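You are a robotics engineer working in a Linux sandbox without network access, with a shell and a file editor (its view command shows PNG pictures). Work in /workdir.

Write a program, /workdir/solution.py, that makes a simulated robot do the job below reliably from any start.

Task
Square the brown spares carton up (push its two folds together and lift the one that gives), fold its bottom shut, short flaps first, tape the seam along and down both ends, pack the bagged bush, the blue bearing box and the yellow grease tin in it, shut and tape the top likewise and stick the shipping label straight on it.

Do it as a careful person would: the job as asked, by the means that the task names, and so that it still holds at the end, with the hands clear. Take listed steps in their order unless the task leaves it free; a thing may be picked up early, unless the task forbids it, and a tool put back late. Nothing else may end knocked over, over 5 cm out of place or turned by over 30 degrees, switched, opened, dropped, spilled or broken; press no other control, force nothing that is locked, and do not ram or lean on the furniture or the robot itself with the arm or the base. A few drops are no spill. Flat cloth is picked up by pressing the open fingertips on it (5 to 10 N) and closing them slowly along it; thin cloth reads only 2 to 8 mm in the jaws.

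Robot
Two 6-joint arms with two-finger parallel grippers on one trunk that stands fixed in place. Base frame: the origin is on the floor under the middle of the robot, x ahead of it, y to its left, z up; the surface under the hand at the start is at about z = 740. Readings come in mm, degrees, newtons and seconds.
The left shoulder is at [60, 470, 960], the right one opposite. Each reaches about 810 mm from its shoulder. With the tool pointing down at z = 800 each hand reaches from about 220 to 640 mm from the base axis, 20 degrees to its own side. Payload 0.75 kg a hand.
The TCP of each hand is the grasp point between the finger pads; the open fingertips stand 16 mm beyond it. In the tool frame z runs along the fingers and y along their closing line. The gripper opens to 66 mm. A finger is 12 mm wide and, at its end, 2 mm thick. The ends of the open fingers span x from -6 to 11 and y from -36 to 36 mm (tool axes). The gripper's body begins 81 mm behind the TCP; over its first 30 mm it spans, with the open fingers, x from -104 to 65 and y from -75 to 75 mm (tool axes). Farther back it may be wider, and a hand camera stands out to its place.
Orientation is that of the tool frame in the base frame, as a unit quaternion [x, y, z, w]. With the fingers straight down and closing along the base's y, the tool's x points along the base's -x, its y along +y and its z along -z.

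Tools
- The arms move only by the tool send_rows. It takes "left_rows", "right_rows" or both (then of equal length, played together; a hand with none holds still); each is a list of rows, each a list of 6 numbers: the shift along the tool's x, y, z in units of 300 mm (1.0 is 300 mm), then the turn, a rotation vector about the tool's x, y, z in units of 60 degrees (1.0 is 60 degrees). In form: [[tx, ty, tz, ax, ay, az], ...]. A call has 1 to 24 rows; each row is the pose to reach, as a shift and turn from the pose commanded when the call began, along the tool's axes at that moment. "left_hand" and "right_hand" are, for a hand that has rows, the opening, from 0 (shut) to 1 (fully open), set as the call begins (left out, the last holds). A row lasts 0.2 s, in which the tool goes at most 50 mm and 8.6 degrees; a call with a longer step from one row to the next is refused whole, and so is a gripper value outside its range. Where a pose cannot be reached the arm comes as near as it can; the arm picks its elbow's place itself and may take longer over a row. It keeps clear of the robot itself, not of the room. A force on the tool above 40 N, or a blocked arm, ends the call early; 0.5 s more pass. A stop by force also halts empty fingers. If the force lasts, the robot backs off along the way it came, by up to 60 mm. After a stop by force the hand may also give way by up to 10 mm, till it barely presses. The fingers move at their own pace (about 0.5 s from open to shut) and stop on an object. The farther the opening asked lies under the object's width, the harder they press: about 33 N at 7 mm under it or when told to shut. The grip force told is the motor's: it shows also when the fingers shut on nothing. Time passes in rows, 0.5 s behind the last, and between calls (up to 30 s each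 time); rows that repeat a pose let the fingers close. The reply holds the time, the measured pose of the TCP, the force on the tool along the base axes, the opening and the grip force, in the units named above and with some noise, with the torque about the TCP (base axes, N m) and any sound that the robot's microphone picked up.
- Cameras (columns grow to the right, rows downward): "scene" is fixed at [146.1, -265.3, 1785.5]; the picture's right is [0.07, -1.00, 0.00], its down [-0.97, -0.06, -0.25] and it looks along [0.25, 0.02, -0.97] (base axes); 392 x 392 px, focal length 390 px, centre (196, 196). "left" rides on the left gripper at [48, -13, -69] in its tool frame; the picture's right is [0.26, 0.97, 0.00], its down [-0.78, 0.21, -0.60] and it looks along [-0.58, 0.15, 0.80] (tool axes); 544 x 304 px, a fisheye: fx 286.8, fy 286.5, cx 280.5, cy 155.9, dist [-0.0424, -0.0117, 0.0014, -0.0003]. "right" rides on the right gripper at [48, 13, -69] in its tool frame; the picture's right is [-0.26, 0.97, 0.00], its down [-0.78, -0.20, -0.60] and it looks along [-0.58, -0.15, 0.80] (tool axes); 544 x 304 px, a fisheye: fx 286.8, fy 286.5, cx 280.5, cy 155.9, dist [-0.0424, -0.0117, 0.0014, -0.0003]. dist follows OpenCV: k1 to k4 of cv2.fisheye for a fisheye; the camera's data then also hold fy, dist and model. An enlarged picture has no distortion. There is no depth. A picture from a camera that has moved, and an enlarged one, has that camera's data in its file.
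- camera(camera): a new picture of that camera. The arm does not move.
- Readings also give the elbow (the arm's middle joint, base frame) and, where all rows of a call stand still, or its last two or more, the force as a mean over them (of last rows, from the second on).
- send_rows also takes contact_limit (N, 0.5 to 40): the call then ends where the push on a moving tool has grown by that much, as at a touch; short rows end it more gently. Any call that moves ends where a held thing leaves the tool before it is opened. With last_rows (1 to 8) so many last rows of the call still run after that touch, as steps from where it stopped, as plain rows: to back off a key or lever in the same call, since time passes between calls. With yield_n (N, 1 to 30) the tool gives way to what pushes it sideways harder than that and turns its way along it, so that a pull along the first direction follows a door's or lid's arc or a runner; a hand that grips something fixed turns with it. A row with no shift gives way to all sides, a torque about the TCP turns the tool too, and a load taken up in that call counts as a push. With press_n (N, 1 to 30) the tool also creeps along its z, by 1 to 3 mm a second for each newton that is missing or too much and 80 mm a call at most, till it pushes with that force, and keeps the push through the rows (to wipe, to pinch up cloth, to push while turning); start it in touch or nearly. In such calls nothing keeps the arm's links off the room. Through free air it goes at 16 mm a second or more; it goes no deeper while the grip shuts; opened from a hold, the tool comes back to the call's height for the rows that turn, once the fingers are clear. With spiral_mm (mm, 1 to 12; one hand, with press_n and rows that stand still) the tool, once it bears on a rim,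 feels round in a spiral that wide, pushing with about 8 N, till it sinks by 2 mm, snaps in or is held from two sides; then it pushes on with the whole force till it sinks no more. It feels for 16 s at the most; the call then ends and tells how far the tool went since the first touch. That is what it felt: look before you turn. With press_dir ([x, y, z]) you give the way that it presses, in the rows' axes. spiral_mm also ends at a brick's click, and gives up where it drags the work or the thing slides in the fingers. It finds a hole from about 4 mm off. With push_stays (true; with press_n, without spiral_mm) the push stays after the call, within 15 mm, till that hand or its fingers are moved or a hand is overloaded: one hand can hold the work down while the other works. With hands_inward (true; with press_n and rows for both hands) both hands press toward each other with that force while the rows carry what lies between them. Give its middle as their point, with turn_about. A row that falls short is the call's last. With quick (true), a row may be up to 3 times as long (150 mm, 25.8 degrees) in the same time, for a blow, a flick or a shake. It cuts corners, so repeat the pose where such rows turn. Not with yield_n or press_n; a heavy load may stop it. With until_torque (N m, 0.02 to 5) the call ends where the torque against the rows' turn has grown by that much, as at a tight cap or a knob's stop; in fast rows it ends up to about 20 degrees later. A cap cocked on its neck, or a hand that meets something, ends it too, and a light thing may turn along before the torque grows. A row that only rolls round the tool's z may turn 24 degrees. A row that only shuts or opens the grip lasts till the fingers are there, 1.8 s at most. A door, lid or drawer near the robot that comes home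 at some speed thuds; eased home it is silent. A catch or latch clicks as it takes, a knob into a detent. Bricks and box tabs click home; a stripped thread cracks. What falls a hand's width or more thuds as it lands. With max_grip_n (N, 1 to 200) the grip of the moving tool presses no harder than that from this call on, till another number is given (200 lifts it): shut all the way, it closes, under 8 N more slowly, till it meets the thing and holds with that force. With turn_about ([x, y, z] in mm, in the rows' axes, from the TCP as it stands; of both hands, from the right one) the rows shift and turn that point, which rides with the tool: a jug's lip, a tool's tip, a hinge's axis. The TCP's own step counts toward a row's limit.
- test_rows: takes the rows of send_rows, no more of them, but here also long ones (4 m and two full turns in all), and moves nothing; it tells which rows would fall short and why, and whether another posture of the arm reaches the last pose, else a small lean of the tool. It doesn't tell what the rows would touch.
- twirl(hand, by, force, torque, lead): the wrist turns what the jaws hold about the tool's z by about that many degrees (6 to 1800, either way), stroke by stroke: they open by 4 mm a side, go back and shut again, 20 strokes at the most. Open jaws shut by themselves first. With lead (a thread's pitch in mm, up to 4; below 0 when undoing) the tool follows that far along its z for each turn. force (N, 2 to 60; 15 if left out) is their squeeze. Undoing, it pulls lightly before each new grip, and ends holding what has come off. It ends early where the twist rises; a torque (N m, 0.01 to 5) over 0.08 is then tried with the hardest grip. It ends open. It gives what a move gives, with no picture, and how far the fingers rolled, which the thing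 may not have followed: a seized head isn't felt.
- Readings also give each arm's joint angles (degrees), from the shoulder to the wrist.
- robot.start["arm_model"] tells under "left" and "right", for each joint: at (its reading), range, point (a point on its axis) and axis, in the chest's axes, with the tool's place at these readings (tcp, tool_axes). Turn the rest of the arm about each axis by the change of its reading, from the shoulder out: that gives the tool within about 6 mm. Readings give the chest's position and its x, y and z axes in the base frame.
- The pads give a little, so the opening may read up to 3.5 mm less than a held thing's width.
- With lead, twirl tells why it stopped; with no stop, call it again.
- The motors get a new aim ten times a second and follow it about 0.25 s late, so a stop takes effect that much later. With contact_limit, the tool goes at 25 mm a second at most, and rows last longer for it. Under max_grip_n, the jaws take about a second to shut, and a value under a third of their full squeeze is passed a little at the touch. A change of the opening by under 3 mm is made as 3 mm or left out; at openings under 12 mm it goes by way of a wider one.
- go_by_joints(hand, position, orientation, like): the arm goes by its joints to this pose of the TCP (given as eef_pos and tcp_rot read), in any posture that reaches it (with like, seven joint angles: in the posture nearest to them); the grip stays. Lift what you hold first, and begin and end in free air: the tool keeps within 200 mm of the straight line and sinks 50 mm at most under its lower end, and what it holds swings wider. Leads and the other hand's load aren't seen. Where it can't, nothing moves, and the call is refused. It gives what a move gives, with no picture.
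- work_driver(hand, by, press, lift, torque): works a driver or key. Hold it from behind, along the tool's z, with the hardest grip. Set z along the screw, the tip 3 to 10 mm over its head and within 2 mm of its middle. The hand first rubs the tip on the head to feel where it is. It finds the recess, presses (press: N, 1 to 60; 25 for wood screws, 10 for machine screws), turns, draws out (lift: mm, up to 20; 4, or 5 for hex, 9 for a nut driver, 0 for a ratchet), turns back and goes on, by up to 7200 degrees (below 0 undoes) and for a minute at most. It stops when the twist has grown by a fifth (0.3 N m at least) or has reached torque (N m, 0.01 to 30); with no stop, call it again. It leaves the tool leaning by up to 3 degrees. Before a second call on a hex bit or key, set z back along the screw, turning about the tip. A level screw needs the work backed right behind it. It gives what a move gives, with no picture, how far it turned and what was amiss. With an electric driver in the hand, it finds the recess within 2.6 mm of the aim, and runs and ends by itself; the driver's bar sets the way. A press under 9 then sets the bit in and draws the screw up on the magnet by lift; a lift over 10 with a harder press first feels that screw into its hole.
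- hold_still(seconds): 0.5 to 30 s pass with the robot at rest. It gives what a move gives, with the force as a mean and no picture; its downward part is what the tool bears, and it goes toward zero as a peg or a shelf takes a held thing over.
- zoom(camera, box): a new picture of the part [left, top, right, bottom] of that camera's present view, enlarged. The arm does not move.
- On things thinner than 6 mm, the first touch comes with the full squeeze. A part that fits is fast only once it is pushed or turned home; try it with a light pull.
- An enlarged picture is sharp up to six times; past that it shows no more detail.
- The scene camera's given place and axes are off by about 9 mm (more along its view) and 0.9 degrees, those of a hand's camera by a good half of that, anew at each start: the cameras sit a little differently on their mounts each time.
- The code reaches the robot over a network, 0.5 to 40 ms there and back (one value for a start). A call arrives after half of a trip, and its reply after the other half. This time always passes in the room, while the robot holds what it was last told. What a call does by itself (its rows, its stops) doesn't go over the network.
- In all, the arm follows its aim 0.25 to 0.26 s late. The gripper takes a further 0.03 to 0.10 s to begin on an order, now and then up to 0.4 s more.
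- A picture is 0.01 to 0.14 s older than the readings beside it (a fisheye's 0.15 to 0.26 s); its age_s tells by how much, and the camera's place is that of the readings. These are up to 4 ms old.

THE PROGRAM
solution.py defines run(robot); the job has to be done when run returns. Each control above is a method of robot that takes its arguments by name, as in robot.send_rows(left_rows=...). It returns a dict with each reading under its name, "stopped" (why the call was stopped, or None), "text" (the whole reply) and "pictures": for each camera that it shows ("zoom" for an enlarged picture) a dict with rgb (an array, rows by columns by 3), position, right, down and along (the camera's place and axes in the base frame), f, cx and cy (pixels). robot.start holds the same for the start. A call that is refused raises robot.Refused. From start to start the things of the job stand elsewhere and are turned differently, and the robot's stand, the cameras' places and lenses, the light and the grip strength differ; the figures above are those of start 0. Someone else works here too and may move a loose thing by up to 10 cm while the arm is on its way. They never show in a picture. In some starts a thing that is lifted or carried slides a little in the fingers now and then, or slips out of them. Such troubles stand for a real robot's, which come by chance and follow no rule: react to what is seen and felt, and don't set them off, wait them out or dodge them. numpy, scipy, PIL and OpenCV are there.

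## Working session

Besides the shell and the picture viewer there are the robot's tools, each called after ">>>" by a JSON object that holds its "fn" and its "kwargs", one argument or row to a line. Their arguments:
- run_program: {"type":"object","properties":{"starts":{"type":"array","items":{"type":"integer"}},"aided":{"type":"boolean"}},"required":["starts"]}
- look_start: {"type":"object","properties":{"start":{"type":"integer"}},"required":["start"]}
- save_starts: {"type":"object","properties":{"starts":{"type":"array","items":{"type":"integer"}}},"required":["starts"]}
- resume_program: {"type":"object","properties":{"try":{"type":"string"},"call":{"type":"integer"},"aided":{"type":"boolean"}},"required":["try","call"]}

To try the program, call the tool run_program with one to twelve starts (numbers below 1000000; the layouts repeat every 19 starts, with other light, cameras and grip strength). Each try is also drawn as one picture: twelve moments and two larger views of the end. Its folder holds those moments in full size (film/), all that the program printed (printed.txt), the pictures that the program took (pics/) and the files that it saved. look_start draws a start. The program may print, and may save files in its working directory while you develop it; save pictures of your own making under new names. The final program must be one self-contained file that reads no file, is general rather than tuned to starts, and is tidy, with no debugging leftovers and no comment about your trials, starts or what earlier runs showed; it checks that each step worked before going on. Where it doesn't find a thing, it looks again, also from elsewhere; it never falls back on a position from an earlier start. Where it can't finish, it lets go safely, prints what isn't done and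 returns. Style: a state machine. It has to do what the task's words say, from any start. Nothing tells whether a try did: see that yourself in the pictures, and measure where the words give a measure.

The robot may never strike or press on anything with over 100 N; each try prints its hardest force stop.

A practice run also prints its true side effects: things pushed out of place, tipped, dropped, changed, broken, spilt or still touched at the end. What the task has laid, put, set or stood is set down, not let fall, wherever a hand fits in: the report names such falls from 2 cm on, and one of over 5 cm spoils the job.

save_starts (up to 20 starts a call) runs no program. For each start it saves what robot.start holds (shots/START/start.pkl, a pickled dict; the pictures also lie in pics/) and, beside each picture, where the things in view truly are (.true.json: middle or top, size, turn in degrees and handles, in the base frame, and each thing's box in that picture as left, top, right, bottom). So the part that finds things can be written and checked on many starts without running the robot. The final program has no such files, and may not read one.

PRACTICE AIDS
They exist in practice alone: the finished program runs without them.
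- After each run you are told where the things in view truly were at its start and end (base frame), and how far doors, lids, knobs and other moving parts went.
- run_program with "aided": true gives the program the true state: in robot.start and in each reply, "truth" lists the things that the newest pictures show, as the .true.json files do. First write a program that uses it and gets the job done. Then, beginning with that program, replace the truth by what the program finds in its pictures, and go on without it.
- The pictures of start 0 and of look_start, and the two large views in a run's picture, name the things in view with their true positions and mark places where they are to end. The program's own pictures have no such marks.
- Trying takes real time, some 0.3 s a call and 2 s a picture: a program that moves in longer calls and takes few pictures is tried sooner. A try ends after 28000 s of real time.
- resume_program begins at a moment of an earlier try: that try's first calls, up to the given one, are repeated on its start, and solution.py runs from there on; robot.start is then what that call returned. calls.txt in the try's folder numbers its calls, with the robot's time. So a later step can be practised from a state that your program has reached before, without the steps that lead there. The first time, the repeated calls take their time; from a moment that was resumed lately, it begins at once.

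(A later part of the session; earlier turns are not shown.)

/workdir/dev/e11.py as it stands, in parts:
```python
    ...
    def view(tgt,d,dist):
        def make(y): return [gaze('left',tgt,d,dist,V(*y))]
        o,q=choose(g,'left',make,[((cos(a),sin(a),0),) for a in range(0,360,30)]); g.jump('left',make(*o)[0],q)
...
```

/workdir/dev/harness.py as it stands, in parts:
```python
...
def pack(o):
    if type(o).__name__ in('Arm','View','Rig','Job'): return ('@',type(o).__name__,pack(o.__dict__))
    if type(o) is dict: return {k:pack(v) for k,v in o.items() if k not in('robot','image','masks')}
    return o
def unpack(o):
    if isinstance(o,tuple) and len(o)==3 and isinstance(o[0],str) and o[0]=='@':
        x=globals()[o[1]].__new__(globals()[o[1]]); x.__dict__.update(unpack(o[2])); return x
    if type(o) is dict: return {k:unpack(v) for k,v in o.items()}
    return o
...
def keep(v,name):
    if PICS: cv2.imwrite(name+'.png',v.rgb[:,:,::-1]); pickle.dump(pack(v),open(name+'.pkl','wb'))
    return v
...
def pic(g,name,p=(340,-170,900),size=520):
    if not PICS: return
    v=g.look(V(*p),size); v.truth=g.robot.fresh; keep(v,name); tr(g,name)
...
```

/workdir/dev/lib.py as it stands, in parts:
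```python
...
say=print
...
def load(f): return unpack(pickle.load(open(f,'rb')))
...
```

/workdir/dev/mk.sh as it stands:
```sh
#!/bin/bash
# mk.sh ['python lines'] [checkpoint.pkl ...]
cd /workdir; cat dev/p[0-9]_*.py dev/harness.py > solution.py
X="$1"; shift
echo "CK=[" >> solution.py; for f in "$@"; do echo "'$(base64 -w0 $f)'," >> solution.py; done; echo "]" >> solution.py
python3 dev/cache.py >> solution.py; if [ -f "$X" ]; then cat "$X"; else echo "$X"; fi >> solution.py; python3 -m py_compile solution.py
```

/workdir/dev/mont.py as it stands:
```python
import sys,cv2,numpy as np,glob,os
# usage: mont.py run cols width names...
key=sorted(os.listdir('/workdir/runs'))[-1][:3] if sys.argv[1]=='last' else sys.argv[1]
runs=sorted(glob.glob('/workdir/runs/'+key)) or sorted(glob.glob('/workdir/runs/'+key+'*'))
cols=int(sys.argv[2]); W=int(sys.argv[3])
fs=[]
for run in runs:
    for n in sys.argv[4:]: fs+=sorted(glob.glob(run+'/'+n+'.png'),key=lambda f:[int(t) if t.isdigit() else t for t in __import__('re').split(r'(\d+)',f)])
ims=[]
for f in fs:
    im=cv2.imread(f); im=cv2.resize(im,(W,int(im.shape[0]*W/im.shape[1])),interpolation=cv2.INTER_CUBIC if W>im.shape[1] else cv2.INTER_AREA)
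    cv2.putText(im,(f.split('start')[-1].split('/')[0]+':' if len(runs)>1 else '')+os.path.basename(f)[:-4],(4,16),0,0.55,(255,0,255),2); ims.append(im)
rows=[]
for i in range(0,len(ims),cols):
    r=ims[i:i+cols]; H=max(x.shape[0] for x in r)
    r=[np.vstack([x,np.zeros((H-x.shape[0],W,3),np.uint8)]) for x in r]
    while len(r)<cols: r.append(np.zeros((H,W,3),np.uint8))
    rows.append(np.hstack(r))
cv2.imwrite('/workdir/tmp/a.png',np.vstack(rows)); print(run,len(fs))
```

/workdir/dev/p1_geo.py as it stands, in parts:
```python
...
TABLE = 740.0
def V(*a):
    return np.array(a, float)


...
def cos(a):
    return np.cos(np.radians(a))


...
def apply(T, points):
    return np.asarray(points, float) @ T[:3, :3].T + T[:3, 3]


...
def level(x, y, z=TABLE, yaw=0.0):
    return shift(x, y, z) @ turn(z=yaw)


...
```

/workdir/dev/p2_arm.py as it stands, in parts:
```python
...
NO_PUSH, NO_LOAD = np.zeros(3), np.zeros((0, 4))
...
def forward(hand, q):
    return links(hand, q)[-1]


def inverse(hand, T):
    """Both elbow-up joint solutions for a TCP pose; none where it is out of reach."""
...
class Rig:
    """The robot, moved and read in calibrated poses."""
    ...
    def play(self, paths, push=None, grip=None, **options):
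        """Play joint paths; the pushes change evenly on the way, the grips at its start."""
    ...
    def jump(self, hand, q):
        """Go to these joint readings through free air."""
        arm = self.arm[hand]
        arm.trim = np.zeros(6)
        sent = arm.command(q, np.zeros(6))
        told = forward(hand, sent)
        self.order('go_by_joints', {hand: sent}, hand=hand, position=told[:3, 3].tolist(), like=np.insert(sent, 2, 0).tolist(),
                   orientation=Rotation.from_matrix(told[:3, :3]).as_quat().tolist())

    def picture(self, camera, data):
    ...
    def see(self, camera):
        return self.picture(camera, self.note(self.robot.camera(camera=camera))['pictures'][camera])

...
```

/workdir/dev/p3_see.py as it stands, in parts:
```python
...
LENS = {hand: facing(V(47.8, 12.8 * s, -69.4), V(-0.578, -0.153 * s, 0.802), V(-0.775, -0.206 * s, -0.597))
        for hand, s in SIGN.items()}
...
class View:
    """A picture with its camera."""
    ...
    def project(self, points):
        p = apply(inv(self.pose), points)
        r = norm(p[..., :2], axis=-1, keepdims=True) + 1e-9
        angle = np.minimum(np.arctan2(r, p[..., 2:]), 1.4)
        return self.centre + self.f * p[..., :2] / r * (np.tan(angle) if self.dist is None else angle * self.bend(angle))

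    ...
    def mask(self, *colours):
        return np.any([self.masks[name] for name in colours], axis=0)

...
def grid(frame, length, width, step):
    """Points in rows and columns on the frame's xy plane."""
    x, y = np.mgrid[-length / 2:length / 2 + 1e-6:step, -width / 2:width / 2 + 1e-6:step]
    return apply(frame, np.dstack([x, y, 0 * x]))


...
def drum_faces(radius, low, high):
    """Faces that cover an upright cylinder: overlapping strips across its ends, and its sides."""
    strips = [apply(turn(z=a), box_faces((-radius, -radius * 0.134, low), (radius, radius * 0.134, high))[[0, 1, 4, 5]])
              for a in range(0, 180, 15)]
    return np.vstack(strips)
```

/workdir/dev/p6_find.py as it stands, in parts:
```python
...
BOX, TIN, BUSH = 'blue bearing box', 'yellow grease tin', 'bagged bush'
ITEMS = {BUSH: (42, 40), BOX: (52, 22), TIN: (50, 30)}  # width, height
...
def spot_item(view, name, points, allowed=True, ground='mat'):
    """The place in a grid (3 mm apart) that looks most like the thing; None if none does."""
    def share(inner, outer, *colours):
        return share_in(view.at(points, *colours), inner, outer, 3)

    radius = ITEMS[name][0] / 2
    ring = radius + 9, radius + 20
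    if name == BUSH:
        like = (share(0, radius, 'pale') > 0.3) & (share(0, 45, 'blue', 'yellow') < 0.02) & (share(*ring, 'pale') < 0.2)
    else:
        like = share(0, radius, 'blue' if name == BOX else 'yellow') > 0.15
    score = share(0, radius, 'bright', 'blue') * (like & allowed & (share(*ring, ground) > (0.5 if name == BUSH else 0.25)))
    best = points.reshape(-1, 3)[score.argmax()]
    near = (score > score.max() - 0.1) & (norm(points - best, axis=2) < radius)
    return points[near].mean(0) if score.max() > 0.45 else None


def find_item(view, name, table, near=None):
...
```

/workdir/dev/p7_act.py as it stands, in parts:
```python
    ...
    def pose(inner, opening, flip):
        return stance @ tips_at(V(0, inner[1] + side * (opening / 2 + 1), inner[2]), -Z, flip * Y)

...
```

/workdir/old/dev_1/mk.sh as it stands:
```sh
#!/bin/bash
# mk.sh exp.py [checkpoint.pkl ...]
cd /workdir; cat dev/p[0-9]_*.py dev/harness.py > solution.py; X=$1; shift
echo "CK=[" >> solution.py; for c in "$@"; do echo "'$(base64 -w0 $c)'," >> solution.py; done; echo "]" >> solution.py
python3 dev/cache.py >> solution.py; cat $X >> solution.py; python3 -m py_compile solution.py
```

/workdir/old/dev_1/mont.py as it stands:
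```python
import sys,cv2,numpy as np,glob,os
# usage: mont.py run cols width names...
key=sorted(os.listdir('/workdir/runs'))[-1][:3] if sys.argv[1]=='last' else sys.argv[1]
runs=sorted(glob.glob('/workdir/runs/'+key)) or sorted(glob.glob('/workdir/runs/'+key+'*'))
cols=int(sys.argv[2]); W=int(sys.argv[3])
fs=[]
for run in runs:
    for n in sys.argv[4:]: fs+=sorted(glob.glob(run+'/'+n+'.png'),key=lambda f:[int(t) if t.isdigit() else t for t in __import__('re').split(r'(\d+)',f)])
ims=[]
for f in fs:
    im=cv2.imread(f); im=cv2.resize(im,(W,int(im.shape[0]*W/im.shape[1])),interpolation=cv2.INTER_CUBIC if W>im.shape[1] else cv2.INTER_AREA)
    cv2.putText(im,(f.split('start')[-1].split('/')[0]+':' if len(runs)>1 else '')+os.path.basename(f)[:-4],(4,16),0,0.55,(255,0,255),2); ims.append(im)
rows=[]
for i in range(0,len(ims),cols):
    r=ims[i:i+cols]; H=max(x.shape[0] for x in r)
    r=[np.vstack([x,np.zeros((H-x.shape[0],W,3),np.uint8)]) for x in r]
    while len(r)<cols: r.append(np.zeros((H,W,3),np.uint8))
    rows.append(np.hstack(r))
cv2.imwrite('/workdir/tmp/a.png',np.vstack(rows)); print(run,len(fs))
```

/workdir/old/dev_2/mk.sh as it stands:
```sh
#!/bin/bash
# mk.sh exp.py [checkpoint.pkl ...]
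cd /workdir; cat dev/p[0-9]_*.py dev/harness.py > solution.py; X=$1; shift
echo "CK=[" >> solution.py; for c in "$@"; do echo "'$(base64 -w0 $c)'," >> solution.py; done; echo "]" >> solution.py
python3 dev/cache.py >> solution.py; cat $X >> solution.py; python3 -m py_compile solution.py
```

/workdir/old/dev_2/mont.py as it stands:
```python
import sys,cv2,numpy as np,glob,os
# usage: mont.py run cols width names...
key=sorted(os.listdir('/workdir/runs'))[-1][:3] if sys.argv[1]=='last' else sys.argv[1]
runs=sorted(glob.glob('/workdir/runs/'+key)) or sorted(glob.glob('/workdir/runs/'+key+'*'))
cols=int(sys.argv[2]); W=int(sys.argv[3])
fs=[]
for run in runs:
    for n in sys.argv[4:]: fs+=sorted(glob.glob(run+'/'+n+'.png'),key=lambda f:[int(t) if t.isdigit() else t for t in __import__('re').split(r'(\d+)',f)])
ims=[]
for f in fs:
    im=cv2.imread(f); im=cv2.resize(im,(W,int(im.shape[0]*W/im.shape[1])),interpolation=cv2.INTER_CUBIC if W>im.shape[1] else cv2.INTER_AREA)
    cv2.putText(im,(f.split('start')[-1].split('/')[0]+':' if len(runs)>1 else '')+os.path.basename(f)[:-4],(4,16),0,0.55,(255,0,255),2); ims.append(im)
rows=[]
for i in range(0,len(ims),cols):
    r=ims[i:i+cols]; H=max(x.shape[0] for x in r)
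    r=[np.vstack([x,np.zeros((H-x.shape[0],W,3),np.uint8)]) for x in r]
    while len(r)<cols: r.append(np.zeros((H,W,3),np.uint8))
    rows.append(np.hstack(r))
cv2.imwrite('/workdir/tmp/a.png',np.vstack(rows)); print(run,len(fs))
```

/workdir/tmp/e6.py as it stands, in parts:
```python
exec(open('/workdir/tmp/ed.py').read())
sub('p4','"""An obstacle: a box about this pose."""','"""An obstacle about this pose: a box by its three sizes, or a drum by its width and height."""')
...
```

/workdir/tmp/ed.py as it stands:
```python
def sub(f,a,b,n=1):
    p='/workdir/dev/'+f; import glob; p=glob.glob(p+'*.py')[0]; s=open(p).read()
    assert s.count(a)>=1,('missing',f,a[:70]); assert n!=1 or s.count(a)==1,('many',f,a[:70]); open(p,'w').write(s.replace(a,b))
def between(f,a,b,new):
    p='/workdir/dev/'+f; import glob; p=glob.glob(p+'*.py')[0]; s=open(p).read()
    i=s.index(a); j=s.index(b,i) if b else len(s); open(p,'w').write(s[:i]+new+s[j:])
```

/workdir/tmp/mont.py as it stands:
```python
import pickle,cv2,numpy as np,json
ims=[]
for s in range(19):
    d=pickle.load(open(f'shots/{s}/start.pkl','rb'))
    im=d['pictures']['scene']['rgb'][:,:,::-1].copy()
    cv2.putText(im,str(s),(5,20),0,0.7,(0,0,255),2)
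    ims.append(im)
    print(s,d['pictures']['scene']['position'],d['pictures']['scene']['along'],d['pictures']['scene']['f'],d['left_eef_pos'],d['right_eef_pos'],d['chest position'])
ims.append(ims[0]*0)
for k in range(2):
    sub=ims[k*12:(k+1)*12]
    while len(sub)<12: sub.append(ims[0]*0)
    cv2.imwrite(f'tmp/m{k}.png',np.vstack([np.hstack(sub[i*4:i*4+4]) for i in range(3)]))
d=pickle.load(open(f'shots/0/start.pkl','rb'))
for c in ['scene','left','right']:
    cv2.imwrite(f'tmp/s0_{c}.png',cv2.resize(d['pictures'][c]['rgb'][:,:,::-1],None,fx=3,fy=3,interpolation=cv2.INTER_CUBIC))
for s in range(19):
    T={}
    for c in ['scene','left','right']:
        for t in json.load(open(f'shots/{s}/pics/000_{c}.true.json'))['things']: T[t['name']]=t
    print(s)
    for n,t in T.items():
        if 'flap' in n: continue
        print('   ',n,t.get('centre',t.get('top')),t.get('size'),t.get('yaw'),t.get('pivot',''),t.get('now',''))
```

>>> {"fn": "resume_program", "kwargs": {
  "try": "059_start13",
  "call": 125,
  "aided": true
}}

```text
start 13: the program ran to its end; ended at 222 s after 20 calls; force stops 0; side effects: spares carton back bottom is still touched; spares carton front bottom is still touched; spares gun is still touched; picture: runs/061_start13/film.png
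truly, at the start (base frame, mm): brown spares carton middle [370.0, -145.0, 742.0], turned -90.0 degrees; bagged bush middle [369.0, 117.0, 760.0], turned 138.0 degrees; brown spares carton inside top [325.0, -145.0, 828.0], turned -90.0 degrees; blue bearing box middle [284.0, 238.0, 751.0], turned -159.0 degrees; yellow grease tin middle [261.0, 49.0, 755.0], turned -103.0 degrees; shipping label middle [500.0, 80.0, 815.0], turned -90.0 degrees; label feeder middle [526.0, 80.0, 777.0], turned -90.0 degrees; brown spares carton left bottom flap middle [280.0, -110.0, 749.0], turned to 0.0 degrees (shut 90.0, open 0.0); brown spares carton left wall middle [370.0, -110.0, 749.0], turned to 2.0 degrees (shut 90.0, open 0.0); brown spares carton front bottom flap middle [276.0, -145.0, 742.0], turned to 0.0 degrees (shut 90.0, open 0.0); brown spares carton left top flap middle [460.0, -110.0, 749.0], turned to 0.0 degrees (shut 90.0, open 0.0); brown spares carton back bottom flap middle [276.0, -315.0, 752.0], turned to 0.0 degrees (shut 90.0, open 0.0); brown spares carton back wall middle [370.0, -315.0, 752.0], turned to 178.0 degrees (shut 90.0, open 0.0); brown spares carton front top flap middle [464.0, -145.0, 742.0], turned to 0.0 degrees (shut 90.0, open 0.0); brown spares carton back top flap middle [464.0, -315.0, 752.0], turned to 0.0 degrees (shut 90.0, open 0.0)
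truly, at the end (base frame, mm): brown spares carton middle [286.0, -229.0, 877.0], turned -56.0 degrees; bagged bush middle [369.0, 117.0, 760.0], turned 138.0 degrees; brown spares carton inside top [357.0, -180.0, 921.0], turned -56.0 degrees; blue bearing box middle [284.0, 238.0, 751.0], turned -159.0 degrees; yellow grease tin middle [261.0, 49.0, 755.0], turned -103.0 degrees; shipping label middle [500.0, 80.0, 815.0], turned -90.0 degrees; brown spares carton left bottom flap middle [313.0, -118.0, 923.0], turned to 90.2 degrees (shut 90.0, open 0.0); red tape gun middle [513.0, -424.0, 952.0], turned 123.0 degrees; brown spares carton left wall middle [290.0, -81.0, 876.0], turned to 87.9 degrees (shut 90.0, open 0.0); brown spares carton front bottom flap middle [321.0, -204.0, 927.0], turned to 90.3 degrees (shut 90.0, open 0.0); brown spares carton back bottom flap middle [397.0, -160.0, 927.0], turned to 90.3 degrees (shut 90.0, open 0.0); brown spares carton back wall middle [432.0, -136.0, 877.0], turned to 92.1 degrees (shut 90.0, open 0.0); brown spares carton left top flap middle [290.0, -81.0, 786.0], turned to 0.0 degrees (shut 90.0, open 0.0); brown spares carton right bottom flap middle [404.0, -246.0, 922.0], turned to 91.4 degrees (shut 90.0, open 0.0); brown spares carton right wall middle [428.0, -283.0, 877.0], turned to 87.9 degrees (shut 90.0, open 0.0); brown spares carton front top flap middle [287.0, -228.0, 783.0], turned to 1.8 degrees (shut 90.0, open 0.0)
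truly, parts that move: brown spares carton left bottom flap turns from 90 (shut) to 0 (open) degrees: 0 at the start, 0 to 90.2 on the way, 90.2 at the end; brown spares carton left wall turns from 90 (shut) to 0 (open) degrees: 2 at the start, 2 to 87.9 on the way, 87.9 at the end; brown spares carton front bottom flap turns from 90 (shut) to 0 (open) degrees: 0 at the start, 0 to 90.3 on the way, 90.3 at the end; brown spares carton left top flap turns from 90 (shut) to 0 (open) degrees: 0 at the start, 0 to 0 on the way, 0 at the end; brown spares carton back bottom flap turns from 90 (shut) to 0 (open) degrees: 0 at the start, 0 to 90.3 on the way, 90.3 at the end; brown spares carton back wall turns from 90 (shut) to 0 (open) degrees: 178 at the start, 92.1 to 178 on the way, 92.1 at the end; brown spares carton front top flap turns from 90 (shut) to 0 (open) degrees: 0 at the start, -1 to 1.8 on the way, 1.8 at the end; brown spares carton back top flap turns from 90 (shut) to 0 (open) degrees: 0 at the start, -0.3 to 2.6 on the way, -0.3 at the end
Not done: shut and tape its bottom; pack the bagged bush; pack the blue bearing box; pack the yellow grease tin; shut and tape its top; stick the label on
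```

```bash
cd /workdir && cut -c1-200 runs/061_start13/log.txt | grep -v "^ *[a-z_ ]*:" | head -40; grep -l "left the tool" runs/*/log.txt | while read f; do grep -H "STOP" $f | grep "left the tool" | cut -c1-90; done; python3 dev/mont.py 061 3 420 'r[024]' 's[024]'
```

```text
resumed tape 125 1.8
== tape #125 t 0
   INHAND mid [ 3.5  6.6 -2.7] handle [ 3.2  5.4 -3.1] roller~ [ 3.9  8.4 -2.1] w 21.8 27.8
# 130 [-184.4   18.8   -8.8] [0. 0.] roller [   1.3 -184.9   20.4] w 21.8 felt -0.1 L [  5.  94. 207.]
202.1
   TRUTH s0 carton@[ 286 -229  876] y-56.0 t90 bbf=90 bw=92 fbf=90 lbf=90 lw=88 rbf=91 pe gun@[ 499 -399 1080] y123.0 t90
# 133 [-178.2   -7.5  -17.5] [0. 0.] roller [  -0.4 -178.2   -6.7] w 21.8 felt 0.3 L [  5.  94. 206.]
203.3
   TRUTH s1 carton@[ 286 -229  876] y-56.0 t90 bbf=90 bw=92 fbf=90 lbf=90 lw=88 rbf=91 pe gun@[ 504 -410 1040] y123.0 t90
# 136 [-173.2  -28.5  -24.5] [0. 0.] roller [   0.3 -172.7  -26.8] w 21.8 felt 0.4 L [  5.  94. 206.]
204.6
   TRUTH s2 carton@[ 286 -229  876] y-56.0 t90 bbf=90 bw=92 fbf=90 lbf=90 lw=88 rbf=91 pe gun@[ 509 -416 1007] y123.0 t89
# 139 [-169.4  -44.2  -29.8] [0. 0.] roller [   0.5 -168.1  -42.5] w 21.8 felt -0.3 L [  5.  94. 206.]
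205.6
   TRUTH s3 carton@[ 286 -229  876] y-56.0 t90 bbf=90 bw=92 fbf=90 lbf=90 lw=88 rbf=91 pe gun@[ 511 -420  982] y123.0 t89
# 142 [-165.7  -60.   -35. ] [0. 0.] roller [  -0.7 -162.5  -59.5] w 21.8 felt -0.0 L [  5.  94. 206.]
206.6
   TRUTH s4 carton@[ 286 -229  876] y-56.0 t90 bbf=90 bw=92 fbf=90 lbf=90 lw=88 rbf=91 rw=88 pe gun@[ 513 -424  953] y124.0 t89
END t 222 calls 145 ['shut and tape its bottom', 'pack the bagged bush', 'pack the blue bearing box', 'pack the yellow grease tin', 'shut and tape its top', 'stick the label on'] {}
runs/034_start13/log.txt:  STOP #71 stopped in row 2 (right hand): the held thing left the
runs/039_start13/log.txt:  STOP #77 stopped (right hand): the held thing left the tool; th
runs/040_start13/log.txt:  STOP #95 stopped in row 6 (right hand): the held thing left the
runs/056_start13/log.txt:  STOP #89 stopped in row 2 (right hand): the held thing left the
runs/056_start13/log.txt:  STOP #142 stopped in row 14 (left hand): the held thing left th
runs/056_start13/log.txt:  STOP #226 stopped in row 4 (left hand): the held thing left the
runs/059_start13/log.txt:  STOP #130 stopped in row 12 (right hand): the held thing left t
runs/060_start14/log.txt:  STOP #116 stopped in row 2 (right hand): the held thing left th
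runs/060_start14/log.txt:  STOP #125 stopped in row 2 (right hand): the held thing left th
/workdir/runs/061_start13 6
```

View /workdir/tmp/a.png

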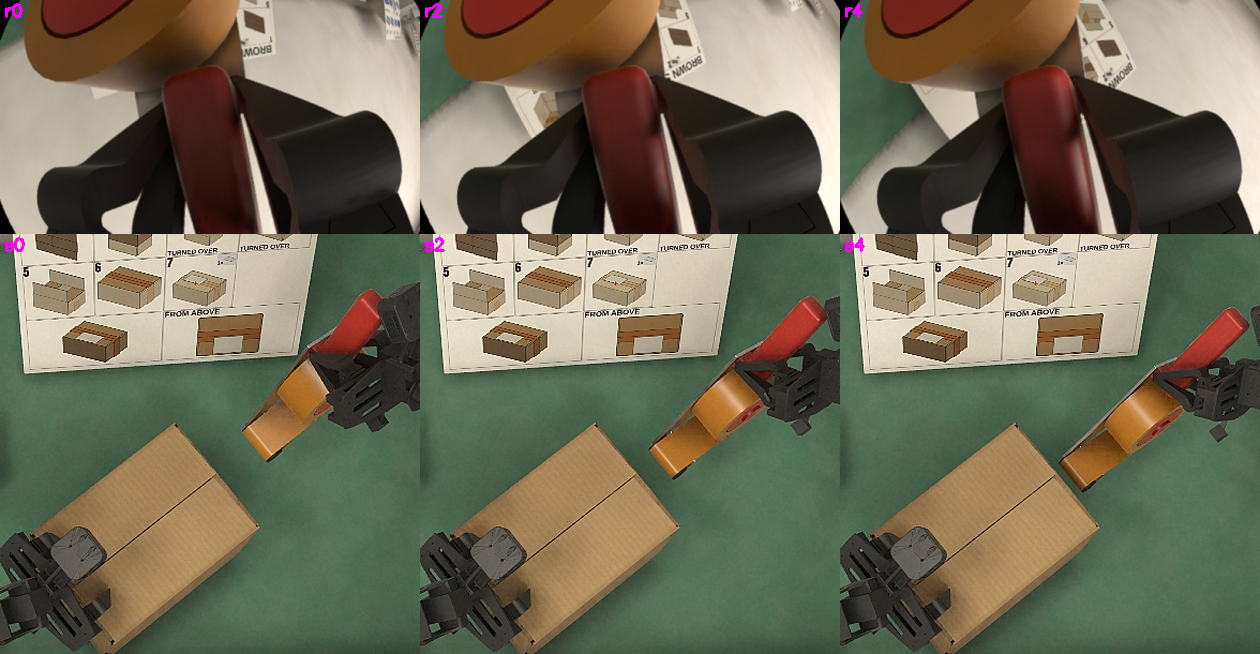

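```bash
cd /workdir && cat > tmp/x.py <<'EOF'
exec("STOP_AT=lambda job,name: sum(job.troubles.values())>job.__dict__.setdefault('t0',sum(job.troubles.values()))")
_j=Rig.jump
def jump(self,hand,q):
    a=self.arm[hand]; say('JUMP',hand,a.read.round(),'->',q.round(),a.pose[:3,3].round(),forward(hand,q)[:3,3].round())
    try: _j(self,hand,q)
    except Trouble:
        say(self.robot.text); say(a.read,a.pose[:3,3]); pic(self,'hit',(500,-80,800),500); keep(self.see('right'),'hit_r'); raise
Rig.jump=jump
EOF
dev/mk.sh tmp/x.py runs/060_start14/ck_251_pack.pkl; python3 - <<'EOF'
exec(open('/workdir/dev/lib.py').read())
a,b=V(39,55,41,-14,78,72),V(63,41,68,-1,56,5)
for t in np.linspace(0,1,7): print(forward('right',a+(b-a)*t)[:3,3].round())
EOF
```

```text
[ 556. -129.  859.]
[524. -91. 858.]
[490. -56. 857.]
[451. -25. 857.]
[411.   2. 857.]
[368.  25. 857.]
[325.  43. 857.]
```

>>> {"fn": "resume_program", "kwargs": {
  "try": "060_start14",
  "call": 251,
  "aided": true
}}

```text
start 14: the program ran to its end; ended at 465 s after 24 calls; force stops 1, the hardest at 40 N; side effects: none; picture: runs/062_start14/film.png
truly, at the start (base frame, mm): brown spares carton middle [402.0, -238.0, 742.0], turned -99.0 degrees; bagged bush middle [594.0, -177.0, 760.0], turned 57.0 degrees; brown spares carton inside top [358.0, -231.0, 828.0], turned -99.0 degrees; blue bearing box middle [340.0, -8.0, 751.0], turned 168.0 degrees; yellow grease tin middle [468.0, 214.0, 755.0], turned 127.0 degrees; shipping label middle [540.0, 14.0, 815.0], turned -103.0 degrees; brown spares carton left wall middle [407.0, -203.0, 749.0], turned to 2.0 degrees (shut 90.0, open 0.0); brown spares carton back wall middle [376.0, -406.0, 752.0], turned to 178.0 degrees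 (shut 90.0, open 0.0); brown spares carton front top flap middle [495.0, -252.0, 742.0], turned to 0.0 degrees (shut 90.0, open 0.0); brown spares carton left top flap middle [496.0, -217.0, 749.0], turned to 0.0 degrees (shut 90.0, open 0.0); brown spares carton back top flap middle [469.0, -420.0, 752.0], turned to 0.0 degrees (shut 90.0, open 0.0); brown spares carton front bottom flap middle [309.0, -224.0, 742.0], turned to 0.0 degrees (shut 90.0, open 0.0); brown spares carton left bottom flap middle [318.0, -190.0, 749.0], turned to 0.0 degrees (shut 90.0, open 0.0); brown spares carton back bottom flap middle [283.0, -392.0, 752.0], turned to 0.0 degrees (shut 90.0, open 0.0); label feeder middle [565.0, 8.0, 777.0], turned -103.0 degrees; carton leaflet middle [787.0, -298.0, 873.0], turned -92.0 degrees
truly, at the end (base frame, mm): brown spares carton middle [459.0, -142.0, 792.0], turned -61.0 degrees; bagged bush middle [597.0, -179.0, 760.0], turned 57.0 degrees; brown spares carton inside top [383.0, -185.0, 748.0], turned -61.0 degrees; blue bearing box middle [411.0, -170.0, 756.0], turned 164.0 degrees; yellow grease tin middle [468.0, 214.0, 755.0], turned 127.0 degrees; shipping label middle [540.0, 14.0, 815.0], turned -103.0 degrees; green tote tag middle [320.0, 605.0, 783.0], turned -90.0 degrees; cross divider middle [485.0, 568.0, 768.0], turned 0.0 degrees; cross divider middle [485.0, 616.0, 768.0], turned 0.0 degrees; divider stand middle [433.0, 640.0, 753.0], turned -90.0 degrees; cross divider middle [485.0, 664.0, 768.0], turned 0.0 degrees; red tape gun middle [467.0, -627.0, 769.0], turned 19.0 degrees
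truly, parts that move: brown spares carton left wall turns from 90 (shut) to 0 (open) degrees: 2 at the start, 2 to 135.1 on the way, 87.8 at the end; brown spares carton back wall turns from 90 (shut) to 0 (open) degrees: 178 at the start, 45 to 178 on the way, 92.2 at the end; brown spares carton front top flap turns from 90 (shut) to 0 (open) degrees: 0 at the start, -0.1 to 1.5 on the way, 1.2 at the end; brown spares carton left top flap turns from 90 (shut) to 0 (open) degrees: 0 at the start, 0 to 0 on the way, -0 at the end; brown spares carton back top flap turns from 90 (shut) to 0 (open) degrees: 0 at the start, -0.1 to 2.4 on the way, -0 at the end; brown spares carton front bottom flap turns from 90 (shut) to 0 (open) degrees: 0 at the start, 0 to 90.3 on the way, 90.1 at the end; brown spares carton left bottom flap turns from 90 (shut) to 0 (open) degrees: 0 at the start, 0 to 172 on the way, 89.9 at the end; brown spares carton back bottom flap turns from 90 (shut) to 0 (open) degrees: 0 at the start, -0.2 to 90.3 on the way, 90.1 at the end
pack: stopped (right hand): the force on the tool passed its limit at 40 N (the readings are from after the stop); the commanded pose is now the measured one
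Not done: pack the bagged bush; pack the yellow grease tin; shut and tape its top; stick the label on
```

```bash
cd /workdir && cut -c1-260 runs/062_start14/log.txt | grep -v "^CARRY" | head -40; python3 dev/mont.py 062 2 520 'hit' 'hit_r'
```

```text
resumed pack 251 1.4
== pack #251 t 0
   STANCE [ 380.8 -187.9] 29.5 share 0.97 400
   stance err [-3.8 -2.3  0.5]
   TRUTH  carton@[ 459 -142  792] y-61.0 t90 pe gun@[ 467 -627  769] y19.0 t0
   ITEM bagged [ 591. -178.] err [-3.1 -0.5] 0 z [740.0, 780.0] tilt 0
ASIDE bagged bush right [ 590.9 -177.5] [316.  44.]
JUMP right [-67. -16. 109.   0.  87. -66.] -> [ 39.  55.  41. -14.  78.  72.] [ 170. -720. 1051.] [ 554. -131.  859.]
   ITEM bagged [ 591. -177.] err [-3.   0.3] 0 z [740.0, 780.0] tilt 0
#260 at r p [ 591 -178  769] e [-2.3 -0.1 -0.8] F [-1 -1  2] w 66.0 q [ 33  62  44 -14  67  68]
JUMP right [ 39.  55.  42. -14.  78.  72.] -> [ 39.  25.  41. -14.  79.  72.] [ 550. -129.  851.] [ 531. -149. 1172.]
  STOP #263 stopped (right hand): the force on the tool passed its limit at 40 N (the readings are from after the stop); the commanded pose is now the measured one
t: 447.6
left_eef_pos: [280.4, 474.5, 1051.5]
left_tcp_rot: [0.003, 1.0, 0.025, 0.005]
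left_force: [0.3, 0.0, 0.7]
left_torque: [0.03, 0.02, -0.01]
left_grip_width: 0.0
left_grasp_force: 25.8
left_joint angles: [1.4, -26.6, 0.0, 117.4, -2.9, 88.9, 1.0]
left_elbow: [-21.0, 471.8, 1254.8]
right_eef_pos: [553.9, -129.3, 879.2]
right_tcp_rot: [0.266, 0.955, -0.014, 0.133]
right_force: [0.9, 0.9, -2.5]
right_torque: [0.06, 0.02, 0.02]
right_grip_width: 41.1
right_grasp_force: 32.8
right_joint angles: [39.0, 52.2, 0.0, 42.6, -13.7, 77.9, 72.2]
right_elbow: [272.1, -298.2, 1096.9]
chest position: [-0.1, -0.1, 960.0]
chest axes: [[1.0, -0.0002, 0.0], [0.0002, 1.0, 0.0], [0.0, 0.0, 1.0]]
stops so far: 1, the hardest at 40 N
stopped (right hand): the force on the tool passed its limit at 40 N (the readings are from after the stop); the commanded pose is now the measured one
[ 39.   52.2  42.6 -13.7  77.9  72.2] [ 551.3 -128.6  879.1]
   TRUTH hit carton@[ 459 -142  792] y-61.0 t90 bbf=90 fbf=90 lbf=90 lw=88 rbf=90 rw=88
TROUBLE pack stopped (right hand): the force on the tool passed its limit at 40 N (the readings are from after the stop); the commanded pose is now the measured one | order:249 < jump:329 < jump:2351 < travel:711 < carry:1878 < set_aside:1890 < pack:2107
CHOSE right Job.put_down.<lambda> [] 28 [ 39.  55.  41. -14.  79.  72.]
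JUMP right [ 40.  54.  15. -14. 100.  67.] -> [ 39.  55.  41. -14.  79.  72.] [ 540. -122.  999.] [ 554. -130.  859.]
#270 down r p [ 594 -178  769] e [ 0.7 -0.3  2.4] F [ 0  0 -1] w 41.1 q [ 33  62  44 -14  66  68]
JUMP right [ 39.  56.  22. -13.  95.  68.] -> [-67. -16. 109.   0.  87. -66.] [ 548. -127.  952.] [ 170. -721. 1051.]
/workdir/runs/062_start14 2
```

View /workdir/tmp/a.png

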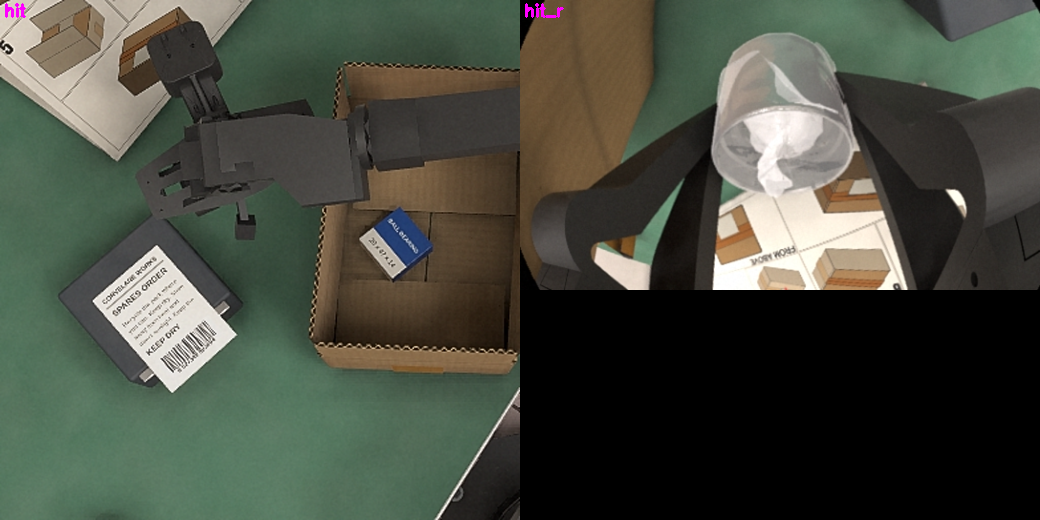

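```bash
cd /workdir && cat > tmp/e1.py <<'EOF'
exec(open('/workdir/tmp/ed.py').read())
sub('p2','''        """Go to these joint readings through free air."""
        arm = self.arm[hand]
        arm.trim = np.zeros(6)
''','''        """Go to these joint readings through free air; gently if the elbow is stretched, where haste reads as a blow."""
        arm = self.arm[hand]
        arm.trim = np.zeros(6)
        if min(q[2], arm.goal[2]) < 60 and (V(q[4], arm.goal[4]) * np.sign(q[4])).min() > 15:
            shares = (1 - cos(np.linspace(0, 180, int(np.abs(q - arm.goal).max() / 7) + 5)[1:])) / 2
            return self.play({hand: arm.goal + np.outer(shares, q - arm.goal)}, push={hand: NO_PUSH})
''')
EOF
python3 tmp/e1.py; dev/mk.sh dev/first.py runs/060_start14/ck_251_pack.pkl
```

```text
(no output)
```

>>> {"fn": "resume_program", "kwargs": {
  "try": "060_start14",
  "call": 251,
  "aided": true
}}

```text
start 14: the program ran to its end; ended at 484 s after 30 calls; force stops 0; side effects: none; picture: runs/063_start14/film.png
truly, at the start (base frame, mm): brown spares carton middle [402.0, -238.0, 742.0], turned -99.0 degrees; bagged bush middle [594.0, -177.0, 760.0], turned 57.0 degrees; brown spares carton inside top [358.0, -231.0, 828.0], turned -99.0 degrees; blue bearing box middle [340.0, -8.0, 751.0], turned 168.0 degrees; yellow grease tin middle [468.0, 214.0, 755.0], turned 127.0 degrees; shipping label middle [540.0, 14.0, 815.0], turned -103.0 degrees; brown spares carton left wall middle [407.0, -203.0, 749.0], turned to 2.0 degrees (shut 90.0, open 0.0); brown spares carton back wall middle [376.0, -406.0, 752.0], turned to 178.0 degrees (shut 90.0, open 0.0); brown spares carton front top flap middle [495.0, -252.0, 742.0],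 turned to 0.0 degrees (shut 90.0, open 0.0); brown spares carton left top flap middle [496.0, -217.0, 749.0], turned to 0.0 degrees (shut 90.0, open 0.0); brown spares carton back top flap middle [469.0, -420.0, 752.0], turned to 0.0 degrees (shut 90.0, open 0.0); brown spares carton front bottom flap middle [309.0, -224.0, 742.0], turned to 0.0 degrees (shut 90.0, open 0.0); brown spares carton left bottom flap middle [318.0, -190.0, 749.0], turned to 0.0 degrees (shut 90.0, open 0.0); brown spares carton back bottom flap middle [283.0, -392.0, 752.0], turned to 0.0 degrees (shut 90.0, open 0.0); label feeder middle [565.0, 8.0, 777.0], turned -103.0 degrees; carton leaflet middle [787.0, -298.0, 873.0], turned -92.0 degrees
truly, at the end (base frame, mm): brown spares carton middle [459.0, -142.0, 792.0], turned -61.0 degrees; bagged bush middle [319.0, 50.0, 760.0], turned 144.0 degrees; brown spares carton inside top [383.0, -185.0, 748.0], turned -61.0 degrees; blue bearing box middle [411.0, -170.0, 756.0], turned 164.0 degrees; yellow grease tin middle [468.0, 214.0, 755.0], turned 127.0 degrees; shipping label middle [540.0, 14.0, 815.0], turned -103.0 degrees; green tote tag middle [320.0, 605.0, 783.0], turned -90.0 degrees; cross divider middle [485.0, 568.0, 768.0], turned 0.0 degrees; cross divider middle [485.0, 616.0, 768.0], turned 0.0 degrees; divider stand middle [433.0, 640.0, 753.0], turned -90.0 degrees; cross divider middle [485.0, 664.0, 768.0], turned 0.0 degrees; red tape gun middle [467.0, -627.0, 769.0], turned 19.0 degrees
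truly, parts that move: brown spares carton left wall turns from 90 (shut) to 0 (open) degrees: 2 at the start, 2 to 87.8 on the way, 87.8 at the end; brown spares carton back wall turns from 90 (shut) to 0 (open) degrees: 178 at the start, 92.2 to 178 on the way, 92.2 at the end; brown spares carton front top flap turns from 90 (shut) to 0 (open) degrees: 0 at the start, 0 to 1.2 on the way, 1.2 at the end; brown spares carton left top flap turns from 90 (shut) to 0 (open) degrees: 0 at the start, 0 to 0 on the way, -0 at the end; brown spares carton back top flap turns from 90 (shut) to 0 (open) degrees: 0 at the start, 0 to 0 on the way, -0 at the end; brown spares carton front bottom flap turns from 90 (shut) to 0 (open) degrees: 0 at the start, 0 to 90.1 on the way, 90.1 at the end; brown spares carton left bottom flap turns from 90 (shut) to 0 (open) degrees: 0 at the start, 0 to 89.9 on the way, 89.9 at the end; brown spares carton back bottom flap turns from 90 (shut) to 0 (open) degrees: 0 at the start, 0 to 90.1 on the way, 90.1 at the end
pack: the bagged bush has been moved
Not done: pack the bagged bush; pack the yellow grease tin; shut and tape its top; stick the label on
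```

```bash
cd /workdir && grep -vE "^CHOSE|STANCE \[|TRUTH" runs/063_start14/log.txt | cut -c1-200; ls runs/063_start14/pics | tail -8; ls runs/063_start14
```

```text
resumed pack 251 1.4
== pack #251 t 0
   stance err [-3.9 -2.2  0.5]
CARRY right bagged bush 999
CARRY right yellow grease tin 999
   ITEM bagged [ 591. -178.] err [-3.1 -0.5] 0 z [740.0, 780.0] tilt 0
CARRY right bagged bush 999
CARRY right bagged bush 63 [ 80.  38.  80. -31.  54.  83.] [  36.   19.   75.   23.  102. -126.]
CARRY right bagged bush 80 [ 39.  55.  41. -14.  78.  72.] [63. 41. 68. -1. 56.  5.]
ASIDE bagged bush right [ 590.9 -177.5] [316.  44.]
   ITEM bagged [ 591. -177.] err [-3.3  0.3] 0 z [740.0, 780.0] tilt 0
#261 at r p [ 591 -177  770] e [-1.3  1.1 -0.5] F [-2 -1  1] w 66.0 q [ 33  63  43 -14  68  68]
#267 down r p [316  47 773] e [-1.2  0.6  6.3] F [-2 -4  8] w 41.1 q [64 48 71 -1 45  5]
== pack #269 t 465
   stance err [-3.7 -2.5  0.5]
CARRY right bagged bush 63 [ 80.  38.  80. -31.  54.  83.] [  36.   19.   75.   23.  102. -126.]
   ITEM bagged [316.  49.] err [-3.4 -1.1] 0 z [740.0, 780.0] tilt 0
CARRY right bagged bush 66 [ 78.  32.  92. -31.  41.  70.] [  36.   19.   75.   23.  102. -126.]
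   ITEM bagged [289.  36.] err [-30.3 -13.6] 0 z [740.0, 780.0] tilt 0
TROUBLE pack the bagged bush has been moved | expect:113 < carry:1876 < pack:2112
== pack #281 t 484
END t 484 calls 281 ['pack the bagged bush', 'pack the yellow grease tin', 'shut and tape its top', 'stick the label on'] {'make_room': 1, 'pack': 1}
300_right.json
300_right.png
316_zoom.json
316_zoom.png
317_zoom.json
317_zoom.png
321_right.json
321_right.png
calls.txt
ck_251_pack.pkl
ck_269_pack.pkl
ck_281_pack.pkl
film
film.png
log.txt
pics
printed.txt
solution.py
```

```bash
cd /workdir && python3 dev/mont.py 063 2 544 'pics/321_right' 'pics/300_right'
```

```text
/workdir/runs/063_start14 2
```

View /workdir/tmp/a.png

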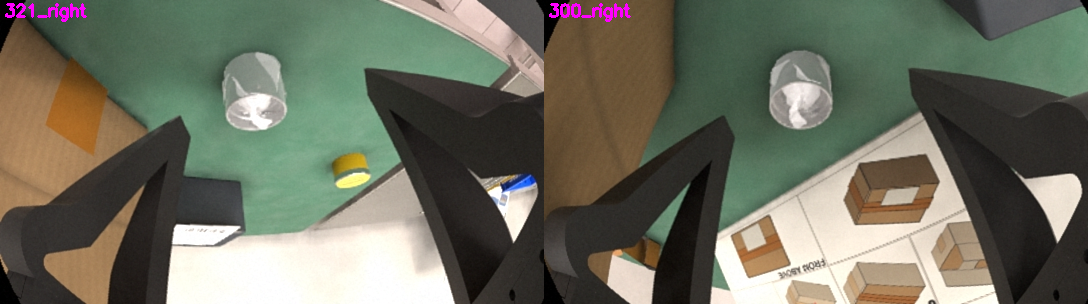

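```bash
cd /workdir && cat dev/lib.py | head -40; cat >> dev/harness.py <<'EOF'
_see,_look=Rig.see,Rig.look
def _keep(g,v,tag):
    if PICS and hasattr(g.robot,'fresh'): v.truth=g.robot.fresh; keep(v,'v%03d%s'%(g.robot.n,tag))
    return v
Rig.see=lambda g,c: _keep(g,_see(g,c),c[0])
Rig.look=lambda g,p,s: _keep(g,_look(g,p,s),'z')
EOF
cat runs/063_start14/pics/321_right.json | head -30; cat tmp/vw.py
```

```text
import glob,pickle,json,time,os,sys
for f in sorted(glob.glob('/workdir/dev/p[0-9]_*.py')): exec(compile(open(f).read(),f,'exec'))
np.set_printoptions(precision=1, suppress=True, linewidth=200)
say=print
h_=open('/workdir/dev/harness.py').read(); exec(h_[h_.index('def pack'):h_.index('def save')])
def load(f): return unpack(pickle.load(open(f,'rb')))
def truth(s):
    T={}
    for c in ('left','right','scene'): T.update({t['name']:t for t in json.load(open(f'/workdir/shots/{s}/pics/000_{c}.true.json'))['things']})
    return T
def trueplace(T):
    for n,off in (('left wall',V(0,35)),('back wall',V(0,-170))):
        t=T.get('brown spares carton '+n)
        if t:
            yaw=bearing(-V(*t['axis'])); return V(*(V(*t['centre'][:2])-turn(z=yaw)[:2,:2]@off),yaw)
def ortho(v,z,x0,x1,y0,y1,k=3,T=np.eye(4)):
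    xs=np.arange(x0,x1,1/k); ys=np.arange(y1,y0,-1/k)
    P=np.stack([*np.meshgrid(xs,ys),np.full((len(ys),len(xs)),z)],-1)
    u=v.project(apply(T,P)).astype(np.float32)-0.5
    im=cv2.remap(v.rgb[:,:,::-1],u[...,0],u[...,1],cv2.INTER_CUBIC).copy()
    for x in range(int(np.ceil(x0/20))*20,x1,20):
        cv2.line(im,(int((x-x0)*k),0),(int((x-x0)*k),8),(255,255,255)); cv2.putText(im,str(x),(int((x-x0)*k)-10,20),0,0.33,(255,255,255))
        for y in range(int(np.ceil(y0/20))*20,y1,20):
            cv2.circle(im,(int((x-x0)*k),int((y1-y)*k)),1,(255,255,255),-1)
    for y in range(int(np.ceil(y0/20))*20,y1,20): cv2.putText(im,str(y),(0,int((y1-y)*k)+4),0,0.33,(255,255,255))
    return im
def why(arm,way,blocks,opening=66):
    way=dense(way); out=[]
    for first in inverse(arm.hand,way[0]):
        path=[first]
        for i,T in enumerate(way):
            q=arm.solve(T,path[-1],-90)
            if q is None: out.append('reach@%d/%d'%(i,len(way))); break
            path.append(q)
        else:
            path=np.array(path[1:]); G=np.array([[gap(hull(arm,q,opening)[len(arm.load):-4],[TABLE_TOP])]+[gap(hull(arm,q,opening),[b]) for b in [TRUNK]+blocks] for q in path]); i,j=np.unravel_index(G.argmin(),G.shape)
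            m=np.minimum(path-LIMITS[:,0],LIMITS[:,1]-path); a,b=np.unravel_index(m.argmin(),m.shape)
            out.append('room %.0f(b%d@%d/%d) jolt %.0f@%d marg %.0f(q%d@%d) q5 %.0f q3 %.0f'%(G.min(),j,i,len(way),np.abs(np.diff(path,axis=0)).max(initial=0),np.abs(np.diff(path,axis=0)).max(1,initial=0).argmax() if len(path)>1 else 0,m.min(),b+1,a,np.abs(path[:,4]).min(),path[:,2].min()))
    return ' | '.join(out) or 'reach@0'
{"position": [164.6, 1.6, 884.4], "right": [-0.2731, 0.9519, 0.139], "down": [0.462, 0.0031, 0.8869], "along": [0.8438, 0.3065, -0.4406], "f": 286.8, "cx": 280.5, "cy": 155.9, "fy": 286.5, "dist": [-0.0424, -0.0117, 0.0014, -0.0003], "model": "fisheye", "age_s": 0.188}exec(open('/workdir/dev/lib.py').read())
ims=[]
for f in sys.argv[1:]:
    v=load('runs/'+f+'.pkl'); 
    if not hasattr(v,'balance'): v.balance=V(1.35,1,1.28)
    im=v.rgb[:,:,::-1].copy(); m=np.zeros_like(im)
    for k,c in (('mat',(0,90,0)),('card',(40,90,140)),('red',(0,0,255)),('tape',(0,140,255)),('yellow',(0,255,255)),('blue',(255,0,0)),('pale',(170,170,170)),('white',(255,255,255))): m[v.mask(k)]=c
    ims.append(np.vstack([cv2.resize(x,(400,224)) for x in (im,m)]))
while len(ims)%4: ims.append(ims[0]*0)
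cv2.imwrite('tmp/a.png',np.vstack([np.hstack(ims[i:i+4]) for i in range(0,len(ims),4)]))
```

```bash
cd /workdir && cat > tmp/t1.py <<'EOF'
exec(open('/workdir/dev/lib.py').read())
n,p,st=pickle.load(open('runs/063_start14/ck_281_pack.pkl','rb')); job=unpack(p); g=job.rig
d=json.load(open('runs/063_start14/pics/321_right.json')); d['rgb']=cv2.imread('runs/063_start14/pics/321_right.png')[:,:,::-1].copy()
v=View(d); q=min(inverse('right',v.pose@inv(LENS['right'])),key=lambda q:abs(q-V(78,32,92,-31,41,70)).sum()); g.arm['right'].read=q
v=g.picture('right',d); pickle.dump(pack(v),open('tmp/bush.pkl','wb'))
pts=grid(level(316,49,TABLE+20),330,330,3)
print(spot_item(v,BUSH,pts), find_item(v,BUSH,job.table,level(316,49))[:2,3])
im=v.rgb[:,:,::-1].copy(); m=np.zeros_like(im)
for k,c in (('mat',(0,90,0)),('card',(40,90,140)),('bright',(255,0,255)),('pale',(170,170,170))): m[v.mask(k)]=c
for f in drum_faces(21,0,40):
    for u in v.project(apply(level(316,49),f)): cv2.circle(im,tuple(u.astype(int)),1,(0,0,255))
cv2.imwrite('tmp/a.png',cv2.resize(np.hstack([im[20:170,170:340],m[20:170,170:340]]),None,fx=3,fy=3))
EOF
python3 tmp/t1.py
```

```text
[278.5  34.  760. ] [289.3  38.6]
```

View /workdir/tmp/a.png

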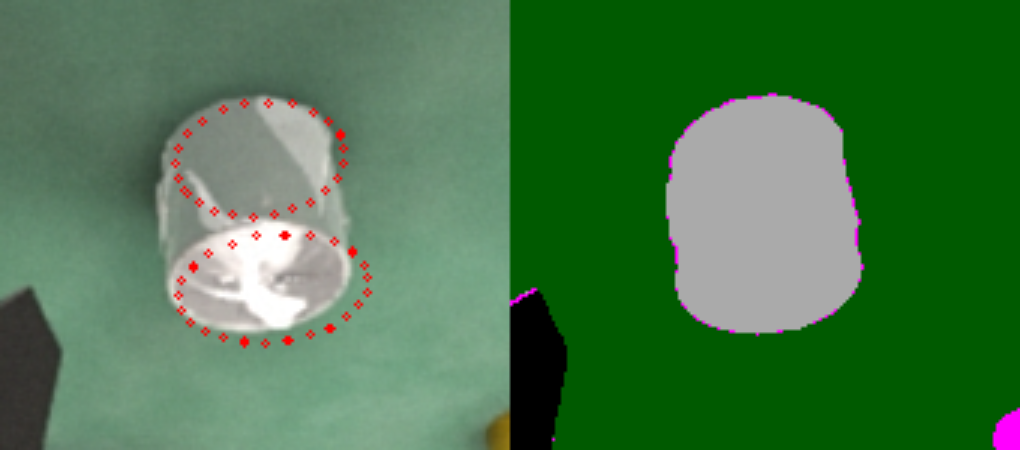

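```bash
cd /workdir && cat > tmp/e1.py <<'EOF'
exec(open('/workdir/tmp/ed.py').read())
sub('p6','''    radius = ITEMS[name][0] / 2
    ring = radius + 9, radius + 20
''','''    sight = points.mean((0, 1)) - view.pose[:3, 3]
    radius, slant = ITEMS[name][0] / 2, min(ITEMS[name][1] / 2 * norm(sight[:2]) / abs(sight[2]), 30)
    ring = radius + 9 + 0.7 * slant, radius + 20 + 0.7 * slant
''')
sub('p6',"(norm(points - best, axis=2) < radius)\n    return points[near]","(norm(points - best, axis=2) < radius + 2 * slant)\n    return points[near]")
EOF
python3 tmp/e1.py; python3 tmp/t1.py; ls dev/*.py tmp/*.py | tr '\n' ' '; grep -l find_item dev/*.py tmp/*.py
```

```text
[322.   47.3 760. ] [313.2  45.3]
dev/base.py dev/cache.py dev/dry.py dev/drypatch.py dev/e1.py dev/e10.py dev/e11.py dev/e12.py dev/e13.py dev/e14.py dev/e15.py dev/e16.py dev/e17.py dev/e18.py dev/e19.py dev/e2.py dev/e20.py dev/e21.py dev/e22.py dev/e23.py dev/e24.py dev/e25.py dev/e26.py dev/e3.py dev/e4.py dev/e5.py dev/e6.py dev/e7.py dev/e8.py dev/e9.py dev/first.py dev/harness.py dev/lay.py dev/layouts.py dev/lib.py dev/mont.py dev/p1_geo.py dev/p2_arm.py dev/p3_see.py dev/p4_plan.py dev/p5_cal.py dev/p6_find.py dev/p7_act.py dev/p8_tool.py dev/p9_job.py dev/stscan.py dev/t1.py dev/t10.py dev/t11.py dev/t2.py dev/t3.py dev/t4.py dev/t5.py dev/t6.py dev/t7.py dev/t8.py dev/t9.py dev/vis.py tmp/e1.py tmp/e2.py tmp/e3.py tmp/e4.py tmp/e5.py tmp/e6.py tmp/ed.py tmp/f2.py tmp/f3.py tmp/f4.py tmp/f5.py tmp/fe.py tmp/fe2.py tmp/fe3.py tmp/fe4.py tmp/ft.py tmp/gm.py tmp/mont.py tmp/scan1.py tmp/scan2.py tmp/scan3.py tmp/sq.py tmp/t.py tmp/t1.py tmp/top.py tmp/vw.py tmp/x.py dev/dry.py
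dev/p6_find.py
dev/p9_job.py
tmp/f2.py
tmp/ft.py
tmp/t1.py
```

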